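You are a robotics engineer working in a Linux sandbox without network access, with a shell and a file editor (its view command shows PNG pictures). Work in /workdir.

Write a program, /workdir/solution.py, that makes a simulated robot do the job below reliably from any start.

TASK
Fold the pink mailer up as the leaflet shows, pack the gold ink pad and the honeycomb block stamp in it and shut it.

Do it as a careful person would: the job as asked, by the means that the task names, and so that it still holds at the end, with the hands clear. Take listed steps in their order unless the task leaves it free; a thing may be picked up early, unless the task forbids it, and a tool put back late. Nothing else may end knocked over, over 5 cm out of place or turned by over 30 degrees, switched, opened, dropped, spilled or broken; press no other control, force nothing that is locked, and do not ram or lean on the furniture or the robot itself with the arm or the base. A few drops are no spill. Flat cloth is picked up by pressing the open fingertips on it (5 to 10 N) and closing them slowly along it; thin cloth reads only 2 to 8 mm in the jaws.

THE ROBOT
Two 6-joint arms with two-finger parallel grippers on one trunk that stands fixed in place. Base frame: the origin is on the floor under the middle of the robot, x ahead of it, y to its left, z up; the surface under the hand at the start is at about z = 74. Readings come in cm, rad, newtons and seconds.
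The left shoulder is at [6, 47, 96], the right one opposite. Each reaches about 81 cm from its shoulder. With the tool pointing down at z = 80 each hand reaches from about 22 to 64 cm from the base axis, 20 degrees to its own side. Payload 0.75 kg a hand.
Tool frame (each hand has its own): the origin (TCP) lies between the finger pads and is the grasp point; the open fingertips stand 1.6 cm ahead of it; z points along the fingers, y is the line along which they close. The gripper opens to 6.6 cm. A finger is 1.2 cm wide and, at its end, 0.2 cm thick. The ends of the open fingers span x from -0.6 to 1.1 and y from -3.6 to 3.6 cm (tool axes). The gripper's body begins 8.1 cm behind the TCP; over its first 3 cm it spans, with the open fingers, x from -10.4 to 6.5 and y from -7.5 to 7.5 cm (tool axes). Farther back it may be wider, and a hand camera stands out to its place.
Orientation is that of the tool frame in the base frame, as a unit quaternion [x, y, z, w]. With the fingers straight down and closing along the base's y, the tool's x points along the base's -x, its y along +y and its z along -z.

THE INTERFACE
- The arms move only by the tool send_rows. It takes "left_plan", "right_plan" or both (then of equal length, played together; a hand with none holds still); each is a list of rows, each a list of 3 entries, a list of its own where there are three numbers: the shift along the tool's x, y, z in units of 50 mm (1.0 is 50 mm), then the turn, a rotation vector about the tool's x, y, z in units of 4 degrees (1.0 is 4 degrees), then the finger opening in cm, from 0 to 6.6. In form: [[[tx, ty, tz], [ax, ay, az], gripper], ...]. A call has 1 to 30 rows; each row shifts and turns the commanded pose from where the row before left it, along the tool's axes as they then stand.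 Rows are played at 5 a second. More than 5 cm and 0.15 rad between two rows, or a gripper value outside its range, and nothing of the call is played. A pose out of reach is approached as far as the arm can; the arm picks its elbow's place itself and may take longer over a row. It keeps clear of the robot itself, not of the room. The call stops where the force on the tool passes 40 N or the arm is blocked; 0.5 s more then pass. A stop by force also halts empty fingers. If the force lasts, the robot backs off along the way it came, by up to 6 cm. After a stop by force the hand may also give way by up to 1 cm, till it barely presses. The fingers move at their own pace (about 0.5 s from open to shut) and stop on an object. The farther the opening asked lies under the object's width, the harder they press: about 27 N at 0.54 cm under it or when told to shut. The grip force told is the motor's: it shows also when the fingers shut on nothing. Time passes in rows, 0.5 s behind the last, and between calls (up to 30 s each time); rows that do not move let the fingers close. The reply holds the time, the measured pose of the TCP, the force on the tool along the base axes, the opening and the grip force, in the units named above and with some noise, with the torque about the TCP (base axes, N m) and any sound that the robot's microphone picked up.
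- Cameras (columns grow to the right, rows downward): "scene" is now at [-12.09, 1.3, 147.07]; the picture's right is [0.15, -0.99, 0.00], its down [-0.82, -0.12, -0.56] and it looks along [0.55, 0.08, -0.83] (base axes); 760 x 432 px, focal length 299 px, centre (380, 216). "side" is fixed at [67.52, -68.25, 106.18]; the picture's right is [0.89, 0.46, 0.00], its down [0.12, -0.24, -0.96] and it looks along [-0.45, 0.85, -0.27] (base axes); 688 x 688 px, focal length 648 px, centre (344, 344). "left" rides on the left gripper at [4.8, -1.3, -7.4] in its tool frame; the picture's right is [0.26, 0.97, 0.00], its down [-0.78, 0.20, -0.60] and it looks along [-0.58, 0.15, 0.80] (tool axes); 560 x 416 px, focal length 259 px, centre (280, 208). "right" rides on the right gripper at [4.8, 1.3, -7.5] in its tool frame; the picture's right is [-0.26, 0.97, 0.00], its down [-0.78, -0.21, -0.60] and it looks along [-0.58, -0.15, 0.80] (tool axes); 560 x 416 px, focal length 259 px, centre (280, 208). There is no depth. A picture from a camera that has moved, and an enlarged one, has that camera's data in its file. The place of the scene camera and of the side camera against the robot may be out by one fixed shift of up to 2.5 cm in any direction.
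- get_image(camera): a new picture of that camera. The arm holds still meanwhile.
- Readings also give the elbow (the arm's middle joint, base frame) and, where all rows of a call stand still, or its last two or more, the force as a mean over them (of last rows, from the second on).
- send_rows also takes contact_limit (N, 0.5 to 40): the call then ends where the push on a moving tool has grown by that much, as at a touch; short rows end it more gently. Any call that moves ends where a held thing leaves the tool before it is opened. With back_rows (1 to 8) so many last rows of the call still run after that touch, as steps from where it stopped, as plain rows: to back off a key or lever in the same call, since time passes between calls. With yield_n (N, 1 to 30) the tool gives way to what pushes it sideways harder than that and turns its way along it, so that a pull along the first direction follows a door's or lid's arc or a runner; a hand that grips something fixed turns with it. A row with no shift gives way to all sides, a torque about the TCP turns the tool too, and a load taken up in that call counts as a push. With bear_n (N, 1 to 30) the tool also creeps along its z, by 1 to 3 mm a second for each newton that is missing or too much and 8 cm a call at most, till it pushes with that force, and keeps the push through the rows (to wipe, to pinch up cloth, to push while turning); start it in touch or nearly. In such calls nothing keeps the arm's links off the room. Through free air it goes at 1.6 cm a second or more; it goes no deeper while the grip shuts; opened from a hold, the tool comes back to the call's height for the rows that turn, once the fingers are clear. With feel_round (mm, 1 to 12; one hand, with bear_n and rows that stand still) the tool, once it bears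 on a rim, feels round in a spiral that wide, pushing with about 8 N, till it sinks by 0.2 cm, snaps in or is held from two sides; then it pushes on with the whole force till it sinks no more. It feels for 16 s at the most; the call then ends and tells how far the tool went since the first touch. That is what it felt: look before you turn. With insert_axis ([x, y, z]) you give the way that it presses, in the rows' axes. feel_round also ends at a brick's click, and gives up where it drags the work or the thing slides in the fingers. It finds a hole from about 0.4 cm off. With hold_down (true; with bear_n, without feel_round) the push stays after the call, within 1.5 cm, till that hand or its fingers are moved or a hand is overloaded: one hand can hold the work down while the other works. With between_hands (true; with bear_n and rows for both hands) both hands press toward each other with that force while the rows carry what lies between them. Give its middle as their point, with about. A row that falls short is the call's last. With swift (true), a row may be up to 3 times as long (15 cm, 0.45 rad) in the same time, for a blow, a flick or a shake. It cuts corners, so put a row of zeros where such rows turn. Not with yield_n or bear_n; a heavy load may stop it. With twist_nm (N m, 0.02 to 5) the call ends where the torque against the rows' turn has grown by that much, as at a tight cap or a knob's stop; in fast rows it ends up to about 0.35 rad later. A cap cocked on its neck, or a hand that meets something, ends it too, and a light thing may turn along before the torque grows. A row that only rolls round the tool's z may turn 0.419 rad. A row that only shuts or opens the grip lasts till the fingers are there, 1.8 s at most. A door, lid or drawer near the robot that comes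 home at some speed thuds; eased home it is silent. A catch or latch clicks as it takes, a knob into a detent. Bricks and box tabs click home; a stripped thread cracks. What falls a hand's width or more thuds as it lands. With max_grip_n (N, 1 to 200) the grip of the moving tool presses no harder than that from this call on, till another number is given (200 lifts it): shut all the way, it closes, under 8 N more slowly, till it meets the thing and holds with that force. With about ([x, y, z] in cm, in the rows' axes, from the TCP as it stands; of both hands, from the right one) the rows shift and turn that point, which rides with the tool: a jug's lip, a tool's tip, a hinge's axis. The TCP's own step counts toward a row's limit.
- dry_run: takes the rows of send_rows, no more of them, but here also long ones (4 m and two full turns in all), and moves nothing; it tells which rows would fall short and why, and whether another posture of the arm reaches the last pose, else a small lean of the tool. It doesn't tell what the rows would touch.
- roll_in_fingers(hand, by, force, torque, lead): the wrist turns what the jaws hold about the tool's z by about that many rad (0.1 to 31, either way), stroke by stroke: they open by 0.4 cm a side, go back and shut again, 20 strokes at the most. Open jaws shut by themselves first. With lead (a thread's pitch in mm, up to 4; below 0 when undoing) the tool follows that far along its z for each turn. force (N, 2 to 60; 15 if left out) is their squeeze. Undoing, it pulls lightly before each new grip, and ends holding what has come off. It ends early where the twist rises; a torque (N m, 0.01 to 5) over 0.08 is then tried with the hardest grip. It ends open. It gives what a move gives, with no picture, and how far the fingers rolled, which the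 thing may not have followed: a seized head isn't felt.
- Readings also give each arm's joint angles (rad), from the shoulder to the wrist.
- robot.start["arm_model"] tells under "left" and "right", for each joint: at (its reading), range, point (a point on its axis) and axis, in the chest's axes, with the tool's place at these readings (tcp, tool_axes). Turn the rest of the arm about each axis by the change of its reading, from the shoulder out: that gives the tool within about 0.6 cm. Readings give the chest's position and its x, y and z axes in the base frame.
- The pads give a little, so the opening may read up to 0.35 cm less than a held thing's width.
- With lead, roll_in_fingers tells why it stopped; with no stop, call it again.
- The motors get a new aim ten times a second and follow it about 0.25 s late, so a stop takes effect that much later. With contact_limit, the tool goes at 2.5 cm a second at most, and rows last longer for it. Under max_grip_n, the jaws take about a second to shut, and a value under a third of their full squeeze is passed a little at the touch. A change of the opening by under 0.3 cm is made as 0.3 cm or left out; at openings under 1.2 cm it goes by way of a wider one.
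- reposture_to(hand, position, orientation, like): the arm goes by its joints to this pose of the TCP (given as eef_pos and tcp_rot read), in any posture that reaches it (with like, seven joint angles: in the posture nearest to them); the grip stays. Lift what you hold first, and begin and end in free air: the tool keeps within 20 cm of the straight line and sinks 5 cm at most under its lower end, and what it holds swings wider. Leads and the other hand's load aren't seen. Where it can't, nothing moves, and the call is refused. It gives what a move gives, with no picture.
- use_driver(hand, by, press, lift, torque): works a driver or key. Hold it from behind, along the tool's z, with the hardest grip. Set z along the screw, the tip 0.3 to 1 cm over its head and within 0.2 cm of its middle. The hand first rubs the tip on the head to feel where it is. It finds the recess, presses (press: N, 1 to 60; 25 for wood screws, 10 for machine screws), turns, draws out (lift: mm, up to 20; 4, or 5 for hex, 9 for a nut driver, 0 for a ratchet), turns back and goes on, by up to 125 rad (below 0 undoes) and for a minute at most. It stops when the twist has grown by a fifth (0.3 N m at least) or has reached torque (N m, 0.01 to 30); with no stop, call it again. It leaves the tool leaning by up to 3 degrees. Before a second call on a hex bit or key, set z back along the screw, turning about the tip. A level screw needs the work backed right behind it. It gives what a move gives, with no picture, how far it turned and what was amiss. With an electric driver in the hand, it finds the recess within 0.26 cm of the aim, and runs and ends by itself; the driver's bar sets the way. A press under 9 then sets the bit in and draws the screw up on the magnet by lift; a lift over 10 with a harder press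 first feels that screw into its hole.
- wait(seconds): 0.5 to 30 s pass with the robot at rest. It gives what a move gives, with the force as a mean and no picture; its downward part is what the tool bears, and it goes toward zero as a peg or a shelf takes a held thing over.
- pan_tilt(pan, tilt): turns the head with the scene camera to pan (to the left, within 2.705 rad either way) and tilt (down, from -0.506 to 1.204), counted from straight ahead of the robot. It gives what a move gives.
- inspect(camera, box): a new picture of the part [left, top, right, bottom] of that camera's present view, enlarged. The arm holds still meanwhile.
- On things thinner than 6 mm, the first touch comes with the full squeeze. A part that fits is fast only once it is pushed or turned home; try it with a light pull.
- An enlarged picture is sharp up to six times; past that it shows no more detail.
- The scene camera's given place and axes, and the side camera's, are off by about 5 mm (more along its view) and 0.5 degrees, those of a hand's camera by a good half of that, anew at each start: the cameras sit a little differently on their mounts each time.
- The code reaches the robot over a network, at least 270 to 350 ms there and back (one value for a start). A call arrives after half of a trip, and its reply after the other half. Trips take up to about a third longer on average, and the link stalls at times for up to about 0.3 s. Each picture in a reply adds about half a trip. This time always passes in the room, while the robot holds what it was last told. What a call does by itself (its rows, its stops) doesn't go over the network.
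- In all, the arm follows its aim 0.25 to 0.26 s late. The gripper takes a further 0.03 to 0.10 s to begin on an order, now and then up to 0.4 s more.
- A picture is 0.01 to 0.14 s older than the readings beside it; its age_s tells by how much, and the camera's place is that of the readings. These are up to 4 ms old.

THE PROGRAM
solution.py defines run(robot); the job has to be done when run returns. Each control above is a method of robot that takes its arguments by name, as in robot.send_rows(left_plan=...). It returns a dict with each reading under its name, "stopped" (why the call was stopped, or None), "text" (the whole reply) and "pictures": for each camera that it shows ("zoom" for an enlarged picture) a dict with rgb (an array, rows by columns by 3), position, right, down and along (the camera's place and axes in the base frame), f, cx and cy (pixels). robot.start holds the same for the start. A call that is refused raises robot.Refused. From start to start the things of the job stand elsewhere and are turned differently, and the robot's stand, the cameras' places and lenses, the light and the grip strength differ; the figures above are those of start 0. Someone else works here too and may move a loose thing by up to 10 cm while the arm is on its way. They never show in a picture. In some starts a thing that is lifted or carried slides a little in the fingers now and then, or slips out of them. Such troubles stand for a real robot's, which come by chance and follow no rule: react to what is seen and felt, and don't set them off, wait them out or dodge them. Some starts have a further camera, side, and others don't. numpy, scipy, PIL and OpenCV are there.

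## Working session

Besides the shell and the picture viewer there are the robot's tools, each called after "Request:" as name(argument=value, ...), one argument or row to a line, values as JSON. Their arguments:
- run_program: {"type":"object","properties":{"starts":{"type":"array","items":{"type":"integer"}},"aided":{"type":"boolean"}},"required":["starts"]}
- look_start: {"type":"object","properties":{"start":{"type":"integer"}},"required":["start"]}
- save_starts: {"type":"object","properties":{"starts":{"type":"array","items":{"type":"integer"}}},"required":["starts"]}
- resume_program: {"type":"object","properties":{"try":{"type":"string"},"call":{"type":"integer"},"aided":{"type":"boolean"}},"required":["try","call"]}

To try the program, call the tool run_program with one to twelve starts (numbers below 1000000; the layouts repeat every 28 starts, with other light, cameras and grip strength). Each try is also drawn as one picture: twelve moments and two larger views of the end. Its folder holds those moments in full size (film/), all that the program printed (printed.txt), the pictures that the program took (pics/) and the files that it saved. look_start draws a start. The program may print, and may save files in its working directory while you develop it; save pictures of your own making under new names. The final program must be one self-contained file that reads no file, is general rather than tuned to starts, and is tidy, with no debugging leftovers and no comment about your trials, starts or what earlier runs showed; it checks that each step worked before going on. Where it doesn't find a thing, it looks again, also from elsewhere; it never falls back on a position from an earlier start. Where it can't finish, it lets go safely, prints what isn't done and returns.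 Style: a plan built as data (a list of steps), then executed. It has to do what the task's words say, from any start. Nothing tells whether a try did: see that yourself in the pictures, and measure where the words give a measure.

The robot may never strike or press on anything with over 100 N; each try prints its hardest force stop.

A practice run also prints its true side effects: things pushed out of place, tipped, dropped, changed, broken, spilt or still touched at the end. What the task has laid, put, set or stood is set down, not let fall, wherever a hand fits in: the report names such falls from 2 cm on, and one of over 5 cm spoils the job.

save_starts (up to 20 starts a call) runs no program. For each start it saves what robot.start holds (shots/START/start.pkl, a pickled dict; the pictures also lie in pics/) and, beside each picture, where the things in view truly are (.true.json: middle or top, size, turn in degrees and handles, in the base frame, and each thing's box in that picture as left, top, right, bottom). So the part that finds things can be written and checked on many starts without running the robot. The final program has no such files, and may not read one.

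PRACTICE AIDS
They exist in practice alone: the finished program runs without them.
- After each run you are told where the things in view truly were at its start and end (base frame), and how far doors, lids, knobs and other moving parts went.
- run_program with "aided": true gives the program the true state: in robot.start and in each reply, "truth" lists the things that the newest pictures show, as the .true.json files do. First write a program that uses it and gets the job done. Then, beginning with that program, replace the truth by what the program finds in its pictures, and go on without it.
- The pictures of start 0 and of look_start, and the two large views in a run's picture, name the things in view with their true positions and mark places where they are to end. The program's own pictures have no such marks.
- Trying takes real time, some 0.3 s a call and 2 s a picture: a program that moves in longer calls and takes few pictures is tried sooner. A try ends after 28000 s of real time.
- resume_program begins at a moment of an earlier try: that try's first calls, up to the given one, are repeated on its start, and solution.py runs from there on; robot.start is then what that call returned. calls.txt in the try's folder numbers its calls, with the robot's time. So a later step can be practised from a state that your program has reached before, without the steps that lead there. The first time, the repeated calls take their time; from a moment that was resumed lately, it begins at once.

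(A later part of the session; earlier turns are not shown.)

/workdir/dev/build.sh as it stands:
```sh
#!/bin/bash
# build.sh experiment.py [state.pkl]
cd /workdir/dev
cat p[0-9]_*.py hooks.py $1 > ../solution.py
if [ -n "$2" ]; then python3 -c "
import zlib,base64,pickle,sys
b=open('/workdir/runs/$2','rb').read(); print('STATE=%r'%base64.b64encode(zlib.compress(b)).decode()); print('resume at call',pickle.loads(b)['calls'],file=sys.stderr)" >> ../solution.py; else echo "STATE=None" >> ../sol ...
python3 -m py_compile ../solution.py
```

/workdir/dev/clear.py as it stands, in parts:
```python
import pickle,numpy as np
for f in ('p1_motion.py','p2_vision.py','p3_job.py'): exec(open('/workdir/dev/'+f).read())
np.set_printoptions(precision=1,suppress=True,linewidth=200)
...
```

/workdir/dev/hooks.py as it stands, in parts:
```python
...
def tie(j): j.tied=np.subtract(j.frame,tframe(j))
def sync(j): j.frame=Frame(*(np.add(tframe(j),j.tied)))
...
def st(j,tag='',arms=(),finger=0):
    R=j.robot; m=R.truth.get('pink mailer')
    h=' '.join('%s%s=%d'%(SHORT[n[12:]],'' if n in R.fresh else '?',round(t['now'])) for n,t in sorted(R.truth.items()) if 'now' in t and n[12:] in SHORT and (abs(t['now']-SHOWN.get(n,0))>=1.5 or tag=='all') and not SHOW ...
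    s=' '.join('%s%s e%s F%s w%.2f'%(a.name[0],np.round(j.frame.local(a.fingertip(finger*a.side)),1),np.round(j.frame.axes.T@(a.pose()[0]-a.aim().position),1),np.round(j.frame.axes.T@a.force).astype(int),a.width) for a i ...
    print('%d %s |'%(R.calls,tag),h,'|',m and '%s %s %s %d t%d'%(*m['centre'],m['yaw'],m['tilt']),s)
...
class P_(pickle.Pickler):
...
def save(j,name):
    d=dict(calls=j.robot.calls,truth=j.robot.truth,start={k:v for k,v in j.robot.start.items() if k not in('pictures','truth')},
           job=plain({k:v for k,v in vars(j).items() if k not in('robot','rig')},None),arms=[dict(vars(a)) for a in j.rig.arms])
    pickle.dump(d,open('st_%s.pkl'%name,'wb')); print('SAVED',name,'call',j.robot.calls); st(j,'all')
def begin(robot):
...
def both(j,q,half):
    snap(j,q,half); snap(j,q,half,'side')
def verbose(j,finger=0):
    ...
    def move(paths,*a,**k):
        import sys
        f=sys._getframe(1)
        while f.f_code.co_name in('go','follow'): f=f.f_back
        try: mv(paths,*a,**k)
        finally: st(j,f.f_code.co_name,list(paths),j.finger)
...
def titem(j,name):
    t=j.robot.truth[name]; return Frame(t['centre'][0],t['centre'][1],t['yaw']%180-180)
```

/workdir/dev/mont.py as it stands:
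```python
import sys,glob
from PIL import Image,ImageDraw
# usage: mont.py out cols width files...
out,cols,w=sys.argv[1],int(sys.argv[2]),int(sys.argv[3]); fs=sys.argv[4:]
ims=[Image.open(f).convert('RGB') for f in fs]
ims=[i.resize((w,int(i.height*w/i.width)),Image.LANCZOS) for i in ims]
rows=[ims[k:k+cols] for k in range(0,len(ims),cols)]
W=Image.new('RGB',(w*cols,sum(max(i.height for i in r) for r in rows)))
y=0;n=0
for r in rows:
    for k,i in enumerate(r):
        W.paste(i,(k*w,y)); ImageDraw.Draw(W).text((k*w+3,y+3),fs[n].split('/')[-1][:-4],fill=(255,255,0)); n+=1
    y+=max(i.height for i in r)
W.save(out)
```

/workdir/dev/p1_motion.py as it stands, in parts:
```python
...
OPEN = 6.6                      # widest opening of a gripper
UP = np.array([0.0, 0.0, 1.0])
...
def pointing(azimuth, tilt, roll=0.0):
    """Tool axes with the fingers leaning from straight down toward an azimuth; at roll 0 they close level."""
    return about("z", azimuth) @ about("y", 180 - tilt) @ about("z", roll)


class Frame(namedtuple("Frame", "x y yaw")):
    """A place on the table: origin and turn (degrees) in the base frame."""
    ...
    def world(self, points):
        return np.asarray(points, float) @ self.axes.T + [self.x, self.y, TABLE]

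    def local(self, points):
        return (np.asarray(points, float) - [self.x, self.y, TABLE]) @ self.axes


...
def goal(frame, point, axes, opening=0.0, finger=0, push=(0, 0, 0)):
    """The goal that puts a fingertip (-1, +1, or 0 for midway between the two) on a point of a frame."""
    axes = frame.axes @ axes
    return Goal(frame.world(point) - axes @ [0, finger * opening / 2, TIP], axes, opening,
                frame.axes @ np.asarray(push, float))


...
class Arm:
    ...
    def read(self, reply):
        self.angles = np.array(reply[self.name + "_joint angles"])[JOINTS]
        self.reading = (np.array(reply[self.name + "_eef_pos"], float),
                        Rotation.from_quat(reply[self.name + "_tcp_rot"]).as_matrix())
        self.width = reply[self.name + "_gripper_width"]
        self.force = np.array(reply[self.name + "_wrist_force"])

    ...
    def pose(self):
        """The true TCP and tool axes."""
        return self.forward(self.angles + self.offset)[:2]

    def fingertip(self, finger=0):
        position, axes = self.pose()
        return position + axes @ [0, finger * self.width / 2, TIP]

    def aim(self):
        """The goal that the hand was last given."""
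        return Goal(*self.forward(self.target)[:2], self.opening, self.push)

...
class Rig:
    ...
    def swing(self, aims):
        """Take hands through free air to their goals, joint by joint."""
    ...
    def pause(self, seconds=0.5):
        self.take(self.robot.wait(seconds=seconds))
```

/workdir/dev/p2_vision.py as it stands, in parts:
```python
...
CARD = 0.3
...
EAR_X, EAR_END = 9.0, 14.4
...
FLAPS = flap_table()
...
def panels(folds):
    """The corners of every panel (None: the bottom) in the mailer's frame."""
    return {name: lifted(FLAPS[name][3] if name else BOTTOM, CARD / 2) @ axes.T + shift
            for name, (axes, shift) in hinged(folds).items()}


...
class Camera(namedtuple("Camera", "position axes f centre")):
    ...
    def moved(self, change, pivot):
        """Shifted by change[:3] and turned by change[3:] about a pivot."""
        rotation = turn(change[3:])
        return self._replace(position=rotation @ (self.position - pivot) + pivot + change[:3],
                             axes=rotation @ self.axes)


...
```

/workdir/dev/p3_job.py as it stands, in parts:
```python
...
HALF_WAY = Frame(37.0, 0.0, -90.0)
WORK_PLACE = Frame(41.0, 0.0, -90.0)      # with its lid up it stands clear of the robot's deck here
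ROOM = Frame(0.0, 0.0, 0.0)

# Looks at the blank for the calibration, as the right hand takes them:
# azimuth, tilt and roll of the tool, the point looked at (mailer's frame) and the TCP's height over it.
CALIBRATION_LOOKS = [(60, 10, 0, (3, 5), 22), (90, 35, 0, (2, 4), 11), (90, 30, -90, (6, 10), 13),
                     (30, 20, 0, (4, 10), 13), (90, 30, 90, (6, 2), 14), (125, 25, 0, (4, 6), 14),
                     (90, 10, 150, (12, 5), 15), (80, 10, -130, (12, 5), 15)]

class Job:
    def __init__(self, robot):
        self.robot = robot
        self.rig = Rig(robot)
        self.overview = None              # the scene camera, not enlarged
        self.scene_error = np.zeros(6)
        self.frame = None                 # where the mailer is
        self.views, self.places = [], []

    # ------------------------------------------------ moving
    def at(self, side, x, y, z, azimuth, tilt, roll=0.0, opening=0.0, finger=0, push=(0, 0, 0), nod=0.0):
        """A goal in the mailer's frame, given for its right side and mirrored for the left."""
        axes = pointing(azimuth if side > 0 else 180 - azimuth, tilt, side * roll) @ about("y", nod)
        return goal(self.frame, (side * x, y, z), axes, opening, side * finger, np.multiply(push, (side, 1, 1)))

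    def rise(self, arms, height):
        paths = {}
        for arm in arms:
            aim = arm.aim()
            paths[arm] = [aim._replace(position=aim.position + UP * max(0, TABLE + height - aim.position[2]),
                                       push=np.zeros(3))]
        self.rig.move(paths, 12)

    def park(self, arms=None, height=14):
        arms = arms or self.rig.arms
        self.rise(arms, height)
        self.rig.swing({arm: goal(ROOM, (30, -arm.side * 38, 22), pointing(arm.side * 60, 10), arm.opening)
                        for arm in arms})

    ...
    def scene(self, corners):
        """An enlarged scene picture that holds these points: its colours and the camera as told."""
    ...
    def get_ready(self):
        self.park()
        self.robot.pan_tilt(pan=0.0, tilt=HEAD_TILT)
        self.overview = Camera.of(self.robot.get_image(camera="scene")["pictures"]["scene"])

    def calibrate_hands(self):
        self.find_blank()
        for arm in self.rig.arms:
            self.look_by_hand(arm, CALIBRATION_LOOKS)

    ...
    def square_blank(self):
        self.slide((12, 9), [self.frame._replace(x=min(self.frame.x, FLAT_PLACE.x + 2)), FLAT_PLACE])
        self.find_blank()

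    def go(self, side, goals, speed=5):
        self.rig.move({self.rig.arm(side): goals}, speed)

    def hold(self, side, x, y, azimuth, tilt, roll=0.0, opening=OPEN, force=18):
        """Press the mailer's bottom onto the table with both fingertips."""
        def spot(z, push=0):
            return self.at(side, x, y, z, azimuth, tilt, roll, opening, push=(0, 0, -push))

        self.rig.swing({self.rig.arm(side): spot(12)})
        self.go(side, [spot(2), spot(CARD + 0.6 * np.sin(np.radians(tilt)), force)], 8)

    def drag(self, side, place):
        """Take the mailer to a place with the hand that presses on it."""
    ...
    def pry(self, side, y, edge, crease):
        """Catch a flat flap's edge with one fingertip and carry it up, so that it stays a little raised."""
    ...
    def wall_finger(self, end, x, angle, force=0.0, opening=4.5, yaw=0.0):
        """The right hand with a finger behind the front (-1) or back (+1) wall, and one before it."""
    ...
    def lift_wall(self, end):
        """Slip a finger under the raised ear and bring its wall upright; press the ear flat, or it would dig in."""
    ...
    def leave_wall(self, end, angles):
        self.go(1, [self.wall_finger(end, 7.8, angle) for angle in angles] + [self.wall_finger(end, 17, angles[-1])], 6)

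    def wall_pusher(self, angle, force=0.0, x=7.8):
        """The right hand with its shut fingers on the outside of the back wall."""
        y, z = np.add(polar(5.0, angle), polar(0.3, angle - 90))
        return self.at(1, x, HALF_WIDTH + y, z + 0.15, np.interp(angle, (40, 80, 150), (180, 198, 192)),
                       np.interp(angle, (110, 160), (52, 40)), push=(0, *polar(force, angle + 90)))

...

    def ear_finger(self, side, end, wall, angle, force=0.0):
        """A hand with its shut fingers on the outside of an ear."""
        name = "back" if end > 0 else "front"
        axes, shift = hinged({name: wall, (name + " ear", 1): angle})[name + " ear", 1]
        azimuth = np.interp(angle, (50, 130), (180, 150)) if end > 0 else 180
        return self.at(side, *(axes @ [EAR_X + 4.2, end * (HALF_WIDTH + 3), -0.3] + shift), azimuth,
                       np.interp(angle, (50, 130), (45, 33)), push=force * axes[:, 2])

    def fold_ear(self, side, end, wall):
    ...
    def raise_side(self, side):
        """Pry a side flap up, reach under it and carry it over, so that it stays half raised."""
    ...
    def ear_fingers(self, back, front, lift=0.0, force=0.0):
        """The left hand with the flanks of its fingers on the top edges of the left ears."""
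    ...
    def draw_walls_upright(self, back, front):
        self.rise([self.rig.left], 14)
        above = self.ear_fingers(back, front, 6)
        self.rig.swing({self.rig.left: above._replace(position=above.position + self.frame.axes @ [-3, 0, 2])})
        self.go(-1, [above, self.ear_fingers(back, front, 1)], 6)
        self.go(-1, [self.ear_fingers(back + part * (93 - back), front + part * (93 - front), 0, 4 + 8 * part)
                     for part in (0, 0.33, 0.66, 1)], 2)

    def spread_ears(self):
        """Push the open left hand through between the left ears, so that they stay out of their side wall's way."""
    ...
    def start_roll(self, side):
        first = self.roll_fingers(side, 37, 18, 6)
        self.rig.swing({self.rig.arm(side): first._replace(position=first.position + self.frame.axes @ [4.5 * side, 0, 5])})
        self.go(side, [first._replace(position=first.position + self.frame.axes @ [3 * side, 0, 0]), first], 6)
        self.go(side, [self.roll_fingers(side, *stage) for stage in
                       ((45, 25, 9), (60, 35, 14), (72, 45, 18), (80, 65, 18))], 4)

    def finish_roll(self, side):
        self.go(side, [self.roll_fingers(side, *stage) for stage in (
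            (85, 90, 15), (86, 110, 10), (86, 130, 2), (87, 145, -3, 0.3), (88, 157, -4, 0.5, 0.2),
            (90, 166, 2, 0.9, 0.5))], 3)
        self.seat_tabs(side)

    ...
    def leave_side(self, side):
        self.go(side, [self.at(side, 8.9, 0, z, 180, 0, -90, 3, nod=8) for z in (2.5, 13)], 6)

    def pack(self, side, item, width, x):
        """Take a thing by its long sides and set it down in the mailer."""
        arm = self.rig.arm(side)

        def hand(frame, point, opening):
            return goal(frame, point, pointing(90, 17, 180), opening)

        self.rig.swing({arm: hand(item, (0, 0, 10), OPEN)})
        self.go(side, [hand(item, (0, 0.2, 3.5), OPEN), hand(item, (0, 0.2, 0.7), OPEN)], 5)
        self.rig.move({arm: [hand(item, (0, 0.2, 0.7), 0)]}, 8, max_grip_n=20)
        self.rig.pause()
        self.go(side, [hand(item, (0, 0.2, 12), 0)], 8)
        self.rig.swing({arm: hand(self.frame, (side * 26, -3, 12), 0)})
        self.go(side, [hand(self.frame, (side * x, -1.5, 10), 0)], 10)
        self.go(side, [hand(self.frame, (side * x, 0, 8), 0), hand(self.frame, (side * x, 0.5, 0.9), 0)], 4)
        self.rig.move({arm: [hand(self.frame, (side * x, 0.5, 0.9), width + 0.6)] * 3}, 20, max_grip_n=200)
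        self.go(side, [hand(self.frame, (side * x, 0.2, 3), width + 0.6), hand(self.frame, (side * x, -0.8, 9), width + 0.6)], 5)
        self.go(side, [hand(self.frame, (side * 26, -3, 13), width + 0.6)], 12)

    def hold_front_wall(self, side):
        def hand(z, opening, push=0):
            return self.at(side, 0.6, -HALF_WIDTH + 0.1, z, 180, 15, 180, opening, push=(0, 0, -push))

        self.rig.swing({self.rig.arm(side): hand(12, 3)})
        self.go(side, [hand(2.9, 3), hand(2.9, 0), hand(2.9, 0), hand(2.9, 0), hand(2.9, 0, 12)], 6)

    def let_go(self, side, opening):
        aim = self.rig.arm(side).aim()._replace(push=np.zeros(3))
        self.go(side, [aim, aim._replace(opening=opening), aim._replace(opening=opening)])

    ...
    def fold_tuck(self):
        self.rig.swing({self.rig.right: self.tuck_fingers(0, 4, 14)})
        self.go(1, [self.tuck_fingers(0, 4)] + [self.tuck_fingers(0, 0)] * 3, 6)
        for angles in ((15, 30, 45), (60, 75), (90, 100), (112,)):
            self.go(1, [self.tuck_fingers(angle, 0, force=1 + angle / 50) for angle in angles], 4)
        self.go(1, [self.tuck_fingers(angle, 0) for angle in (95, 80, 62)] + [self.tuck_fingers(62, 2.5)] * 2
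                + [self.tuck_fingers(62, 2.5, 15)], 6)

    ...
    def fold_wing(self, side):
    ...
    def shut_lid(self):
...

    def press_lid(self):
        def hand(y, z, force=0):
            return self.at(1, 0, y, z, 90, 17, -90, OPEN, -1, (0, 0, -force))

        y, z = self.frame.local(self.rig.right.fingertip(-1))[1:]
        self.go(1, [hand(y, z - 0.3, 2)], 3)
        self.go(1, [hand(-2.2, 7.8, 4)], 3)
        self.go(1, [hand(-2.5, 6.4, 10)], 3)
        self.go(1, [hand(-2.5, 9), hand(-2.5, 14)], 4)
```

Request:
resume_program(
  try="046_start3",
  call=483,
  aided=true,
)

```text
start 3: the program ran to its end; ended at 848 s after 50 calls; force stops 0; side effects: none; picture: runs/048_start3/film.png
truly, at the start (base frame, cm): pink mailer middle [29.5, 0.7, 74.1], turned -120.0 degrees; gold ink pad middle [39.5, 32.0, 74.9], turned 152.0 degrees; pink mailer inside top [29.8, 0.5, 74.3], turned -120.0 degrees; honeycomb block stamp middle [36.8, -35.5, 74.9], turned -96.0 degrees; pink mailer right lid wing middle [39.8, -17.2, 74.1], turned to 0.0 degrees (shut 90.0, open 0.0); pink mailer right back ear middle [31.4, -13.8, 74.1], turned to 0.0 degrees (shut 90.0, open 0.0); pink mailer lid middle [44.9, -8.1, 74.1], turned to -0.0 degrees (shut 90.0, open 0.0); pink mailer left front ear middle [27.6, 15.2, 74.1], turned to -0.0 degrees (shut 90.0, open 0.0); pink mailer left outer wall middle [35.6, 11.5, 74.1], turned to -0.0 degrees (shut 90.0, open 0.0); pink mailer left wall top middle [37.3, 14.4, 74.1], turned to 0.0 degrees (shut 90.0, open 0.0); pink mailer back wall middle [37.3, -3.7, 74.1], turned to -0.0 degrees (shut 90.0, open 0.0); pink mailer left inner wall middle [39.0, 17.3, 74.1], turned to 0.0 degrees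 (shut 90.0, open 0.0); pink mailer tuck flap middle [52.2, -12.3, 74.1], turned to -0.0 degrees (shut 90.0, open 0.0); pink mailer right outer wall middle [23.3, -10.1, 74.1], turned to -0.0 degrees (shut 90.0, open 0.0); pink mailer right wall top middle [21.7, -13.0, 74.1], turned to 0.0 degrees (shut 90.0, open 0.0); pink mailer right inner wall middle [20.0, -15.9, 74.1], turned to 0.0 degrees (shut 90.0, open 0.0)
truly, at the end (base frame, cm): pink mailer middle [33.8, 0.2, 74.1], turned -85.0 degrees; gold ink pad middle [34.8, 3.5, 75.2], turned 93.0 degrees; pink mailer left wall top middle [33.1, 9.1, 80.3], turned to 80.9 degrees (shut 90.0, open 0.0); pink mailer right wall top middle [34.5, -8.8, 80.3], turned to 80.9 degrees (shut 90.0, open 0.0); pink mailer left outer wall middle [33.1, 9.5, 77.2], turned to 89.6 degrees (shut 90.0, open 0.0); pink mailer left inner wall middle [33.1, 8.8, 77.4], turned to 98.3 degrees (shut 90.0, open 0.0); pink mailer left back ear middle [36.3, 9.4, 77.0], turned to 89.5 degrees (shut 90.0, open 0.0); pink mailer right front ear middle [31.2, -9.1, 77.1], turned to 89.5 degrees (shut 90.0, open 0.0); pink mailer left lid wing middle [33.2, 8.2, 77.8], turned to 94.2 degrees (shut 90.0, open 0.0); pink mailer right outer wall middle [34.5, -9.2, 77.2], turned to 89.6 degrees (shut 90.0, open 0.0); pink mailer right inner wall middle [34.5, -8.5, 77.4], turned to 98.3 degrees (shut 90.0, open 0.0); pink mailer right lid wing middle [34.5, -7.8, 77.8], turned to 94.8 degrees (shut 90.0, open 0.0); napkin middle [58.0, 56.1, 76.7], its own corners [[47.9, 66.7, 78.5], [51.7, 53.0, 74.0], [67.2, 46.6, 74.8], [73.1, 54.7, 75.5]], 23% lying open; pink mailer lid middle [33.8, 0.2, 80.0], turned to 91.1 degrees (shut 90.0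, open 0.0); pink mailer front wall middle [27.9, -0.3, 77.2], turned to 89.2 degrees (shut 90.0, open 0.0); pink mailer tuck flap middle [28.2, -0.3, 77.1], turned to 88.5 degrees (shut 90.0, open 0.0)
truly, parts that move: pink mailer right lid wing turns from 90 (shut) to 0 (open) degrees: 0 at the start, 0 to 94.9 on the way, 94.8 at the end; pink mailer right back ear turns from 90 (shut) to 0 (open) degrees: 0 at the start, 0 to 0 on the way, 0 at the end; pink mailer lid turns from 90 (shut) to 0 (open) degrees: -0 at the start, -0 to 91.1 on the way, 91.1 at the end; pink mailer left front ear turns from 90 (shut) to 0 (open) degrees: -0 at the start, -0 to 89.5 on the way, 89.5 at the end; pink mailer left outer wall turns from 90 (shut) to 0 (open) degrees: -0 at the start, -0 to 89.6 on the way, 89.6 at the end; pink mailer left wall top turns from 90 (shut) to 0 (open) degrees: 0 at the start, 0 to 80.9 on the way, 80.9 at the end; pink mailer back wall turns from 90 (shut) to 0 (open) degrees: -0 at the start, -0 to 91.3 on the way, 91.2 at the end; pink mailer left inner wall turns from 90 (shut) to 0 (open) degrees: 0 at the start, 0 to 98.3 on the way, 98.3 at the end
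ng=94 Lout=90 Ltop=81 Rbe?=90 Rfe?=90 Rin=98 Rwing=95 Rout=90 Rtop=81 tuck?=54 | 35.9 0.5 74.1 -90 t0 l[-1.6  7.6  3.9] e[ 0.4 -0.2 -0.1] F[-4 -7  4] w0.00
489 shut_lid |  | 35.9 0.5 74.1 -90 t0 l[-2.   6.7  2.7] e[ 0.2 -0.2 -0.9] F[ 4  9 -6] w0.00
491 shut_lid |  | 35.7 0.5 74.1 -89 t0 l[-2.1  6.2  3.2] e[ 0.2 -0.4 -0.9] F[ 4  9 -6] w0.00
495 shut_lid |  | 35.6 0.5 74.1 -89 t0 r[-0.4  3.3 22. ] e[-0.4 -0.  -0.1] F[11 -7 -3] w6.60
497 shut_lid |  | 35.6 0.5 74.1 -89 t0 r[-0.4  3.3 19.7] e[-0.4 -0.  -1. ] F[-16  10   3] w6.60
499 shut_lid |  | 35.6 0.5 74.1 -89 t0 r[-0.   3.5 19.5] e[-0.4  0.1 -0.9] F[-15   9   1] w6.60
501 shut_lid | lid=5 tuck=66 | 35.6 0.5 74.1 -89 t0 r[ 0.   1.8 18.7] e[-0.3  0.1 -0.8] F[-9  7  0] w6.29
503 shut_lid | B=91 lid=12 tuck=84 | 35.6 0.5 74.1 -89 t0 r[ 0.1 -0.  17.2] e[-0.3  0.3 -0.5] F[-13   7   3] w5.45
505 shut_lid | lid=23 tuck=94 | 35.6 0.5 74.1 -89 t0 r[ 0.2 -1.7 15.4] e[-0.1  0.5 -0.1] F[-10   6   4] w4.39
507 shut_lid | lid=30 tuck=106 | 35.6 0.5 74.1 -89 t0 r[ 0.  -3.1 13.4] e[-0.2  0.4 -0.1] F[-8  5  4] w3.84
509 shut_lid | lid=42 tuck=105 | 35.7 0.5 74.1 -89 t0 r[-0.1 -4.3 11.7] e[-0.3 -0.1 -0. ] F[ 8 -3  3] w3.65
511 shut_lid | lid=48 tuck=108 | 35.7 0.5 74.1 -89 t0 r[-0.2 -4.7 10.5] e[-0.5 -0.2  0.4] F[ 0 -1  8] w4.01
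513 shut_lid | lid=56 tuck=110 | 35.7 0.5 74.1 -89 t0 r[-0.2 -4.9  9.2] e[-0.7 -0.5  0.4] F[ 0 -3  6] w4.13
515 shut_lid | lid=63 tuck=113 | 35.9 0.5 74.1 -88 t0 r[-0.1 -5.   8. ] e[-0.8 -0.6  0.4] F[-2 -3  6] w4.61
517 shut_lid | lid=71 tuck=104 | 36.2 0.4 74.1 -86 t0 r[ 0.1 -5.2  6.6] e[-0.7 -0.7  0.3] F[ 1 -3  8] w5.50
SAVED entered call 519
519 all | B=91 F=90 Lbe=90 Lfe?=90 Lin=98 Lwing=94 Lout=90 Ltop=81 lid=72 Rbe?=90 Rfe=90 Rin?=98 Rwing=95 Rout?=90 Rtop=81 tuck=104 | 36.2 0.4 74.1 -86 t0 
521 press_lid | lid=73 tuck=102 | 36.2 0.4 74.1 -86 t0 r[0.1 0.6 7.9] e[ 0.1  0.6 -0.1] F[10 -4  4] w6.60
523 press_lid | lid=83 tuck=96 | 34.1 0.2 74.1 -85 t0 r[ 0.3 -1.7  6.9] e[ 0.3  0.4 -0.9] F[-9  6 -1] w6.60
525 press_lid | lid=91 tuck=88 | 34.0 0.2 74.1 -85 t0 r[ 0.3 -1.9  6.1] e[ 0.3  0.6 -0.4] F[ 0  2 13] w6.60
527 press_lid |  | 33.8 0.2 74.1 -85 t0 r[-0.1 -2.5 13.4] e[-0.1 -0.  -0.6] F[ 0  1 -3] w6.60
529 rise |  | 33.8 0.2 74.1 -85 t0 l[-1.9  6.1 12.5] e[ 0.3 -0.5 -0.8] F[ 5  8 -6] w0.00 r[-0.1 -2.6 13.5] e[-0.1 -0.1 -0.5] F[-1  0 -4] w6.60
531 all | B?=91 F?=89 Lbe=90 Lfe?=90 Lin=98 Lwing=94 Lout=90 Ltop=81 lid=91 Rbe?=90 Rfe=90 Rin=98 Rwing=95 Rout=90 Rtop=81 tuck?=88 | 33.8 0.2 74.1 -85 t0
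```

```bash
cd /workdir; grep -n '\[5' runs/048_start3/printed.txt | head; python3 dev/mont.py dev/m1.png 2 600 $(ls runs/048_start3/pics/*zoom*.png | tail -4)
```

```text
(no output)
```

View /workdir/dev/m1.png

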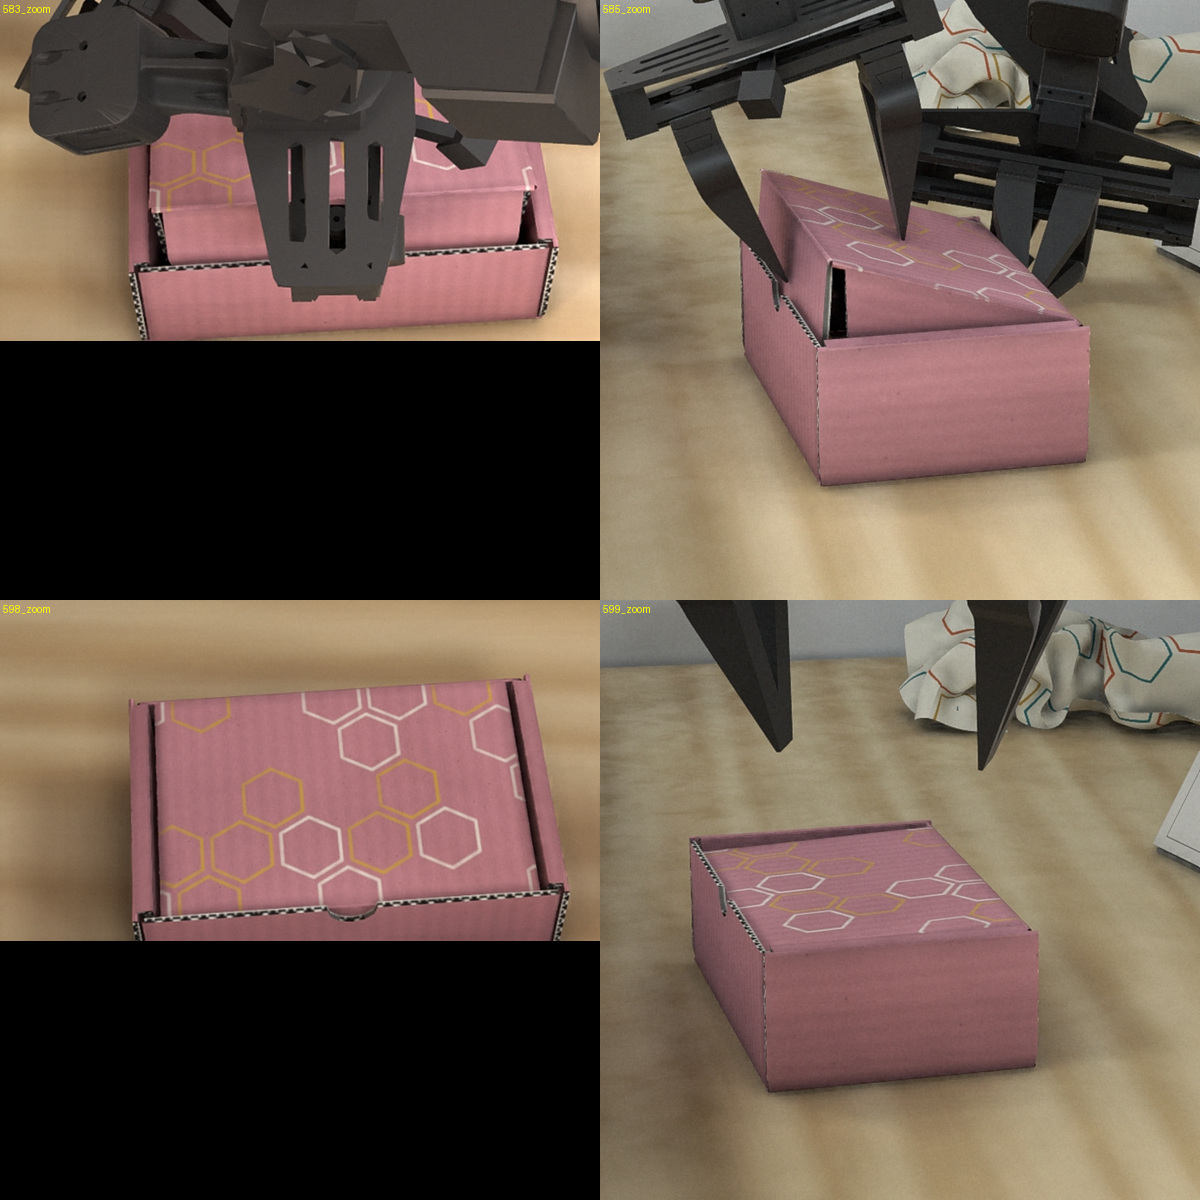

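```bash
cd /workdir/dev; for f in x4 x5 x6 x7 x8; do echo "## $f"; cat $f.py; done
```

```text
## x4
def experiment(j):
    R=j.rig.right; L=j.rig.left; verbose(j,0); tie(j)
    j.hold(-1,0,-3.8,270,5); sync(j)
    j.pry(1,8.6,EAR_END,EAR_X,50); sync(j)
    j.lift_wall(1); j.go(1,[j.wall_finger(1,7.6,102,6,1.8,8)],4); j.leave_wall(1,(85,65,45,30)); sync(j)
    j.drag(-1,HALF_WAY); j.rise([R,L],12); sync(j); save(j,'slid')
    j.hold(-1,7,-9.6,180,48,0,3,24); sync(j)
    j.crease_back_wall(); j.park(); sync(j); save(j,'back')
    j.hold(-1,0,-2.5,90,8,180); sync(j)
    j.drag(-1,WORK_PLACE); j.rise([L],12); sync(j)
    j.hold(-1,1,2.3,90,14,180); sync(j)
    j.pry(1,-8.6,EAR_END,EAR_X,50); sync(j)
    j.lift_wall(-1); j.crease_front_wall()
    j.park(); sync(j); save(j,'walls'); both(j,(0,4,8),20)
## x5
def experiment(j):
    R=j.rig.right; L=j.rig.left; verbose(j,0)
    for s in (1,-1):
        j.hold(-s,1.5,0,180,12,180,4); sync(j)
        j.fold_ear(s,1,64); sync(j)
        j.fold_ear(s,-1,77); j.park(); sync(j)
    save(j,'ears'); both(j,(0,4,8),20)
    j.hold(-1,3,-2,180,18,180,2); sync(j); j.finger=-1
    j.raise_side(1); sync(j); save(j,'raised'); both(j,(8,0,6),18)
## x6
def ear_press(j,s,back,front,x,lift=0,force=0,eb=75,ef=75):
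    pl=hinged({'back':back,'front':front,('back ear',1):eb,('front ear',1):ef}); r=np.interp(x,(3,5.4),(5.65,4.35))
    b=pl['back ear',1][0]@[EAR_X+x,HALF_WIDTH+r,.15]+pl['back ear',1][1]; f=pl['front ear',1][0]@[EAR_X+x,-HALF_WIDTH-r,.15]+pl['front ear',1][1]
    m=(b+f)/2
    return j.at(s,m[0]-2.2,m[1],m[2]+.58+lift,180,74,0,min(OPEN,b[1]-f[1]-.3),push=(0,0,-force))
def experiment(j):
    R=j.rig.right; L=j.rig.left; verbose(j,-1); st(j,'all')
    j.hold(-1,-0.5,0,180,18,180,3); sync(j)
    j.rig.swing({R:j.at(1,7,-10,12,180,30)}); j.go(1,[j.at(1,7,-10,4.5,180,30),j.at(1,7,-6,4.8,180,30,push=(0,2,0)),j.at(1,7,-10,4.5,180,30),j.at(1,7,-10,12,180,30),j.at(1,18,-10,13,180,40)],6)
    j.rig.swing({R:j.at(1,19,11,13,180,52)}); j.go(1,[j.at(1,16,11.5,2.5,180,52),j.at(1,8.2,11,2.2,180,52),j.at(1,7.6,6.2,4,198,52,push=(0,-4,0)),j.at(1,8.2,11,2.5,180,52),j.at(1,16,11.5,4,180,52),j.at(1,20,11,14,180,52)],6)
    a=L.aim(); j.rise([L],4); j.hold(-1,3,-2,180,18,180,2); sync(j); j.raise_side(1)
    sync(j)
    g=j.roll_fingers(1,35,20); X=j.frame.axes[:,0]
    j.rig.swing({R:g._replace(position=g.position+4.5*X+5*UP)})
    j.go(1,[g._replace(position=g.position+3*X),g],6)
    j.go(1,[j.roll_fingers(1,*a) for a in ((45,25),(60,35),(72,45),(78,60),(80,72))],4)
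    j.rise([L],14); B,F=ang(j,'B'),ang(j,'F'); sync(j)
    g=ear_press(j,-1,B,F,5.0,6); j.rig.swing({L:g._replace(position=g.position-3*X+2*UP)}); j.finger=0
    j.go(-1,[g,ear_press(j,-1,B,F,5.0,1)],6); j.go(-1,[ear_press(j,-1,B,F,5.0,0,4)],2); both(j,(-4,0,4),16)
    for t in (.33,.66,1): j.go(-1,[ear_press(j,-1,B+t*(93-B),F+t*(93-F),4.9,0,5+7*t)],2)
    both(j,(0,0,4),16); save(j,'pressed'); j.finger=-1
    for a in ((82,90),(83,110),(84,130),(86,150),(88,170),(90,180)):
        g=j.roll_fingers(1,*a); j.go(1,[g._replace(push=-UP*np.interp(a[1],(60,110,180),(0,5,5)))],3)
    j.go(1,[R.aim()._replace(opening=0)],3); j.rig.pause(1); st(j,'p',[R],-1); snap(j,(8,0,4),12)
    j.go(1,[R.aim()._replace(opening=3)],3); j.rise([R,L],12); st(j,'all');  snap(j,(0,0,4),16)
## x7
def experiment(j):
    R=j.rig.right; L=j.rig.left; verbose(j,-1)
    g=j.roll_fingers(1,88,55,15); j.go(1,[R.aim()._replace(opening=6.6),g,j.roll_fingers(1,90,70,15)],3)
    j.go(1,[j.roll_fingers(1,*a) for a in ((87,90,15),(86,110,10),(86,130,2),(87,145,-3,.3),(88,157,-4,.5,.2))],3)
    j.go(1,[j.roll_fingers(1,*a) for a in ((90,166,2,.9,.5),(90,180,3,1,1))],3)
    j.rig.pause(1); st(j,'p',[R],-1); save(j,'pinched')
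    for t in (-4,-10,0): j.go(1,[j.roll_fingers(1,90,182,t,1,1)],2); j.rig.pause(1); st(j,'t%d'%t,[R],-1)
    for n in (12,6):
        j.rig.move({R:[R.aim()]*5},3,max_grip_n=n); j.rig.pause(2); st(j,'n%d'%n,[R],-1)
    j.rig.move({R:[j.roll_fingers(1,88,166,0,.8)]},1,max_grip_n=200); j.go(1,[j.roll_fingers(1,88,145,0)],3);  st(j,'all');  snap(j,(0,0,4),16)
## x8
def experiment(j):
    R=j.rig.right; L=j.rig.left; verbose(j,-1)
    j.spread_ears(); j.raise_side(-1); sync(j); st(j,'all')
    if ang(j,'Lout')<20: return
    j.start_roll(-1); snap(j,(0,0,4),16)
    j.finish_roll(-1); j.leave_side(-1); j.leave_side(1); j.park(); sync(j); save(j,'box'); both(j,(0,0,4),16)
```

```bash
cd /workdir/dev; cp p3_job.py p3_job.bak1; python3 - <<'E'
s=open('p3_job.py').read()
def cut(s,a,b,new):
    i=s.index(a); k=s.index(b,i) if b else len(s); return s[:i]+new+s[k:]
s=cut(s,"    def wall_pusher(","    def ear_finger(",'''    def overfold_wall(self, end):
        """Carry a long wall well past upright, so that it springs back less."""
        self.go(1, [self.wall_finger(end, 7.5, angle, force, opening, yaw) for angle, force, opening, yaw in [
            (100, 6, 1.8, 10), (110, 7, 2.5, 5), (125, 9, 3.5, 5), (141, 10.5, 3.5, 10)]], 4)
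        self.go(1, [self.wall_finger(end, 7.8, angle, 0, 3.5, 10) for angle in (130, 110, 90)], 6)
        self.leave_wall(end, (70, 55))

    def nudge_wall(self, end):
        """Push a long wall upright and let it come back slowly: then it rests as steep as it can."""
        if end < 0:
            self.rig.swing({self.rig.right: self.at(1, 7, -10, 12, 180, 30)})
            self.go(1, [self.at(1, 7, y, z, 180, 30, push=(0, force, 0)) for y, z, force in (
                (-10, 4.5, 0), (-6, 4.8, 2), (-10, 4.5, 0), (-10, 12, 0))] + [self.at(1, 18, -10, 13, 180, 40)], 6)
        else:
            self.rig.swing({self.rig.right: self.at(1, 19, 11, 13, 180, 52)})
            self.go(1, [self.at(1, x, y, z, azimuth, 52, push=(0, -force, 0)) for x, y, z, azimuth, force in (
                (16, 11.5, 2.5, 180, 0), (8.2, 11, 2.2, 180, 0), (7.6, 6.2, 4, 198, 4), (8.2, 11, 2.5, 180, 0),
                (16, 11.5, 4, 180, 0), (20, 11, 14, 180, 0))], 6)

''')
s=cut(s,"    def pack(","    def hold_front_wall(",'''    def item_hand(self, place, y, z, opening):
        """A hand astride a thing that lies at a place with its short sides along the place's x."""
        return goal(place, (0, y, z), pointing(90, 17, 180), opening)

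    def pick(self, item):
        arm, place = self.rig.arm(item.side), self.find_item(item)
        self.rig.swing({arm: self.item_hand(place, 0, 10, OPEN)})
        self.go(item.side, [self.item_hand(place, 0.2, z, OPEN) for z in (3.5, 0.7)], 5)
        self.rig.move({arm: [self.item_hand(place, 0.2, 0.7, 0)]}, 8, max_grip_n=20)
        self.rig.pause()
        self.go(item.side, [self.item_hand(place, 0.2, 12, 0)], 8)

    def put(self, item, place, floor):
        arm, gap = self.rig.arm(item.side), item.width + 0.6
        self.go(item.side, [self.item_hand(place, -0.3, 8, 0), self.item_hand(place, 0.2, floor + 0.6, 0)], 4)
        self.rig.move({arm: [self.item_hand(place, 0.2, floor + 0.6, gap)] * 3}, 20, max_grip_n=200)
        self.go(item.side, [self.item_hand(place, -0.1, 3, gap), self.item_hand(place, -1.1, 9, gap)], 5)

    def set_aside(self, item):
        self.pick(item)
        place = Frame(36, -item.side * 37, -90)
        self.rig.swing({self.rig.arm(item.side): self.item_hand(place, 0, 12, 0)})
        self.put(item, place, 0)
        self.park([self.rig.arm(item.side)])

    def pack(self, item):
        def place(x, y):
            return Frame(*self.frame.world((item.side * x, y, 0))[:2], self.frame.yaw)

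        self.pick(item)
        self.rig.swing({self.rig.arm(item.side): self.item_hand(place(26, -3), 0, 12, 0)})
        self.go(item.side, [self.item_hand(place(item.slot, -1.5), 0, 10, 0)], 10)
        self.put(item, place(item.slot, 0.3), CARD)
        self.go(item.side, [self.item_hand(place(26, -3), 0, 13, item.width + 0.6)], 12)
        self.park([self.rig.arm(item.side)])

''')
s=cut(s,"    def press_lid(",None,'''    def press_lid(self):
        def hand(y, z, force=0):
            return self.at(1, 0, y, z, 90, 17, -90, OPEN, -1, (0, 0, -force))

        y, z = self.frame.local(self.rig.right.fingertip(-1))[1:]
        self.go(1, [hand(y, z - 0.3, 2), hand(y - 0.4, 6.4, 10), hand(y - 0.4, 6.4, 12)], 3)
        self.go(1, [hand(y - 0.4, 9), hand(y - 0.4, 14)], 4)
''')
s=s.replace('''ROOM = Frame(0.0, 0.0, 0.0)
''','''ROOM = Frame(0.0, 0.0, 0.0)
CLOSING_PLACE = Frame(36.0, 0.0, -90.0)

Item = namedtuple("Item", "name side width length height slot")
PAD = Item("gold ink pad", -1, 5.4, 8.2, 1.8, 3.0)
STAMP = Item("honeycomb block stamp", 1, 5.0, 7.0, 1.9, 3.3)
''')
s=s.replace("        self.views, self.places = [], []\n","        self.folds = dict.fromkeys(FLAPS, 0.0)\n        self.views, self.places = [], []\n")
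open('p3_job.py','w').write(s)

s=open('hooks.py').read()
s+='''
KEY={'front wall':'front','back wall':'back','lid':'lid','tuck flap':'tuck'}
for _s,_n in ((-1,'left'),(1,'right')):
    for _k,_v in {'front ear':'front ear','back ear':'back ear','outer wall':'outer','wall top':'top','inner wall':'inner','lid wing':'wing'}.items(): KEY[_n+' '+_k]=(_v,_s)
def tfolds(j): return {KEY[n[12:]]:t['now'] for n,t in j.robot.truth.items() if n[12:] in KEY and 'now' in t}
def look(j,tag):
    sync(j); j.folds.update(tfolds(j))
    if getattr(j,'shoot',0):
        pts=j.frame.world(np.vstack(list(panels(j.folds).values()))); pts=np.vstack([pts+d for d in ([2,2,2],[-2,-2,-2],[-2,2,0],[2,-2,0])])
        col,cam=j.scene(pts); sync(j); j.folds.update(tfolds(j))
        pickle.dump(dict(tag=tag,jpg=cv2.imencode('.png',col.rgb)[1],cam=tuple(cam.moved(j.scene_error,cam.position)),frame=tuple(j.frame),folds=dict(j.folds),fresh={KEY[n[12:]] for n in j.robot.fresh if n[12:] in KEY},
            hands=[(*a.pose(),a.width) for a in j.rig.arms],items={i.name:j.robot.truth[i.name] for i in (PAD,STAMP)},tied=j.tied),open('ob_%03d_%s.pkl'%(j.robot.calls,tag),'wb'))
    st(j,tag)
def true_item(j,item):
    f=titem(j,item.name); return Frame(*(np.add(f,np.r_[j.tied[:2],0])))
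'''
open('hooks.py','w').write(s)
E
cat > x11.py <<'E'
Job.find_item=true_item
def s_flat(j):
    j.get_ready(); j.calibrate_hands(); tie(j); look(j,'start')
    for it in (PAD,STAMP):
        if abs(j.find_item(it).y)<34: j.set_aside(it)
    j.square_blank(); tie(j); look(j,'square')
def s_slid(j):
    j.hold(-1,0,-3.8,270,5); look(j,'held')
    for _ in range(3):
        j.pry(1,8.6,EAR_END,EAR_X); look(j,'pried')
        if j.folds['back ear',1]>6: break
    j.lift_wall(1); j.go(1,[j.wall_finger(1,7.6,102,6,1.8,8)],4); j.leave_wall(1,(85,65,45,30)); look(j,'lifted')
    j.drag(-1,HALF_WAY); j.rise(j.rig.arms,12); look(j,'dragged')
def s_back(j):
    j.hold(-1,7,-9.6,180,48,0,3,24); look(j,'held')
    j.rig.swing({j.rig.right:j.wall_finger(1,18,45)})
    j.go(1,[j.wall_finger(1,16,30),j.wall_finger(1,7.2,30)],6)
    j.go(1,[j.wall_finger(1,7.2,a,f,o) for a,f,o in ((50,1,4.5),(65,2,4.5),(80,4,3.5),(90,5,2.5))],4)
    j.overfold_wall(1); j.park(); look(j,'creased')
def s_front(j):
    j.hold(-1,0,-2.5,90,8,180); j.drag(-1,WORK_PLACE); j.rise([j.rig.left],12); look(j,'dragged')
    j.hold(-1,1,2.3,90,14,180); look(j,'held')
    for _ in range(3):
        j.pry(1,-8.6,EAR_END,EAR_X); look(j,'pried')
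        if j.folds['front ear',1]>6: break
    j.lift_wall(-1); j.overfold_wall(-1); j.park(); look(j,'creased')
def s_ears(j):
    for s in (1,-1):
        j.hold(-s,1.5,0,180,12,180,4); look(j,'held')
        j.fold_ear(s,1,j.folds['back']); look(j,'ear')
        j.fold_ear(s,-1,j.folds['front']); j.park(); look(j,'ears')
def s_nudged(j):
    j.hold(-1,-0.5,0,180,18,180,3); look(j,'held'); j.nudge_wall(-1); j.nudge_wall(1); j.rise([j.rig.left],4); look(j,'nudged')
def s_right(j):
    j.hold(-1,3,-2,180,18,180,2); look(j,'held'); j.raise_side(1); look(j,'raised')
    j.start_roll(1); j.rise([j.rig.left],14); look(j,'started'); j.draw_walls_upright(j.folds['back'],j.folds['front']); st(j,'drawn'); j.finish_roll(1)
    a=j.rig.right.aim(); j.go(1,[a._replace(push=-10*UP)]); j.go(-1,[j.ear_fingers(88,88,3)]); j.rise([j.rig.left],14); look(j,'rolled')
def s_box(j):
    j.spread_ears(); look(j,'spread'); j.raise_side(-1); look(j,'raised')
    j.start_roll(-1); j.finish_roll(-1); j.leave_side(-1); j.leave_side(1); j.park(); look(j,'rolled')
def s_packed(j):
    j.pack(PAD); look(j,'pad'); j.pack(STAMP); look(j,'stamp')
def s_wings(j):
    j.hold_front_wall(-1); j.drag(-1,CLOSING_PLACE); look(j,'dragged'); j.fold_tuck(); look(j,'tuck')
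    j.fold_wing(1); j.let_go(-1,2); j.park(); look(j,'wing')
    j.hold_front_wall(1); look(j,'held'); j.fold_wing(-1); j.let_go(1,2); j.park(); look(j,'wing')
def s_shut(j):
    j.shut_lid(); st(j,'entered'); j.press_lid(); j.park(); look(j,'shut')
STAGES=[(s_flat,lambda f:1),(s_slid,lambda f:f['back']>35),(s_back,lambda f:f['back']>55),(s_front,lambda f:f['front']>55),
 (s_ears,lambda f:min(f[e,s] for e in('back ear','front ear') for s in(1,-1))>55),(s_nudged,lambda f:1),(s_right,lambda f:f['inner',1]>94),(s_box,lambda f:f['inner',-1]>94),
 (s_packed,lambda f:1),(s_wings,lambda f:min(f['wing',1],f['wing',-1])>80),(s_shut,lambda f:f['lid']>85)]
def experiment(j):
    j.shoot=1
    for k,(f,ok) in enumerate(STAGES):
        if k<getattr(j,'stage',0): continue
        if f.__name__ in VERBOSE: mv=j.rig.move; verbose(j)
        f(j); j.stage=k+1
        if f.__name__ in VERBOSE: j.rig.move=mv
        if not ok(j.folds): print('STOP at',f.__name__); both(j,(0,2,5),22); break
        save(j,f.__name__[2:])
    print('.\n'*0)
VERBOSE=('s_back',)
E
sed -i "s/print('SAVED',name,'call',j.robot.calls); st(j,'all')/print('SAVED',name,'call',j.robot.calls)/" hooks.py
./build.sh x11.py
```

```text
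(no output)
```

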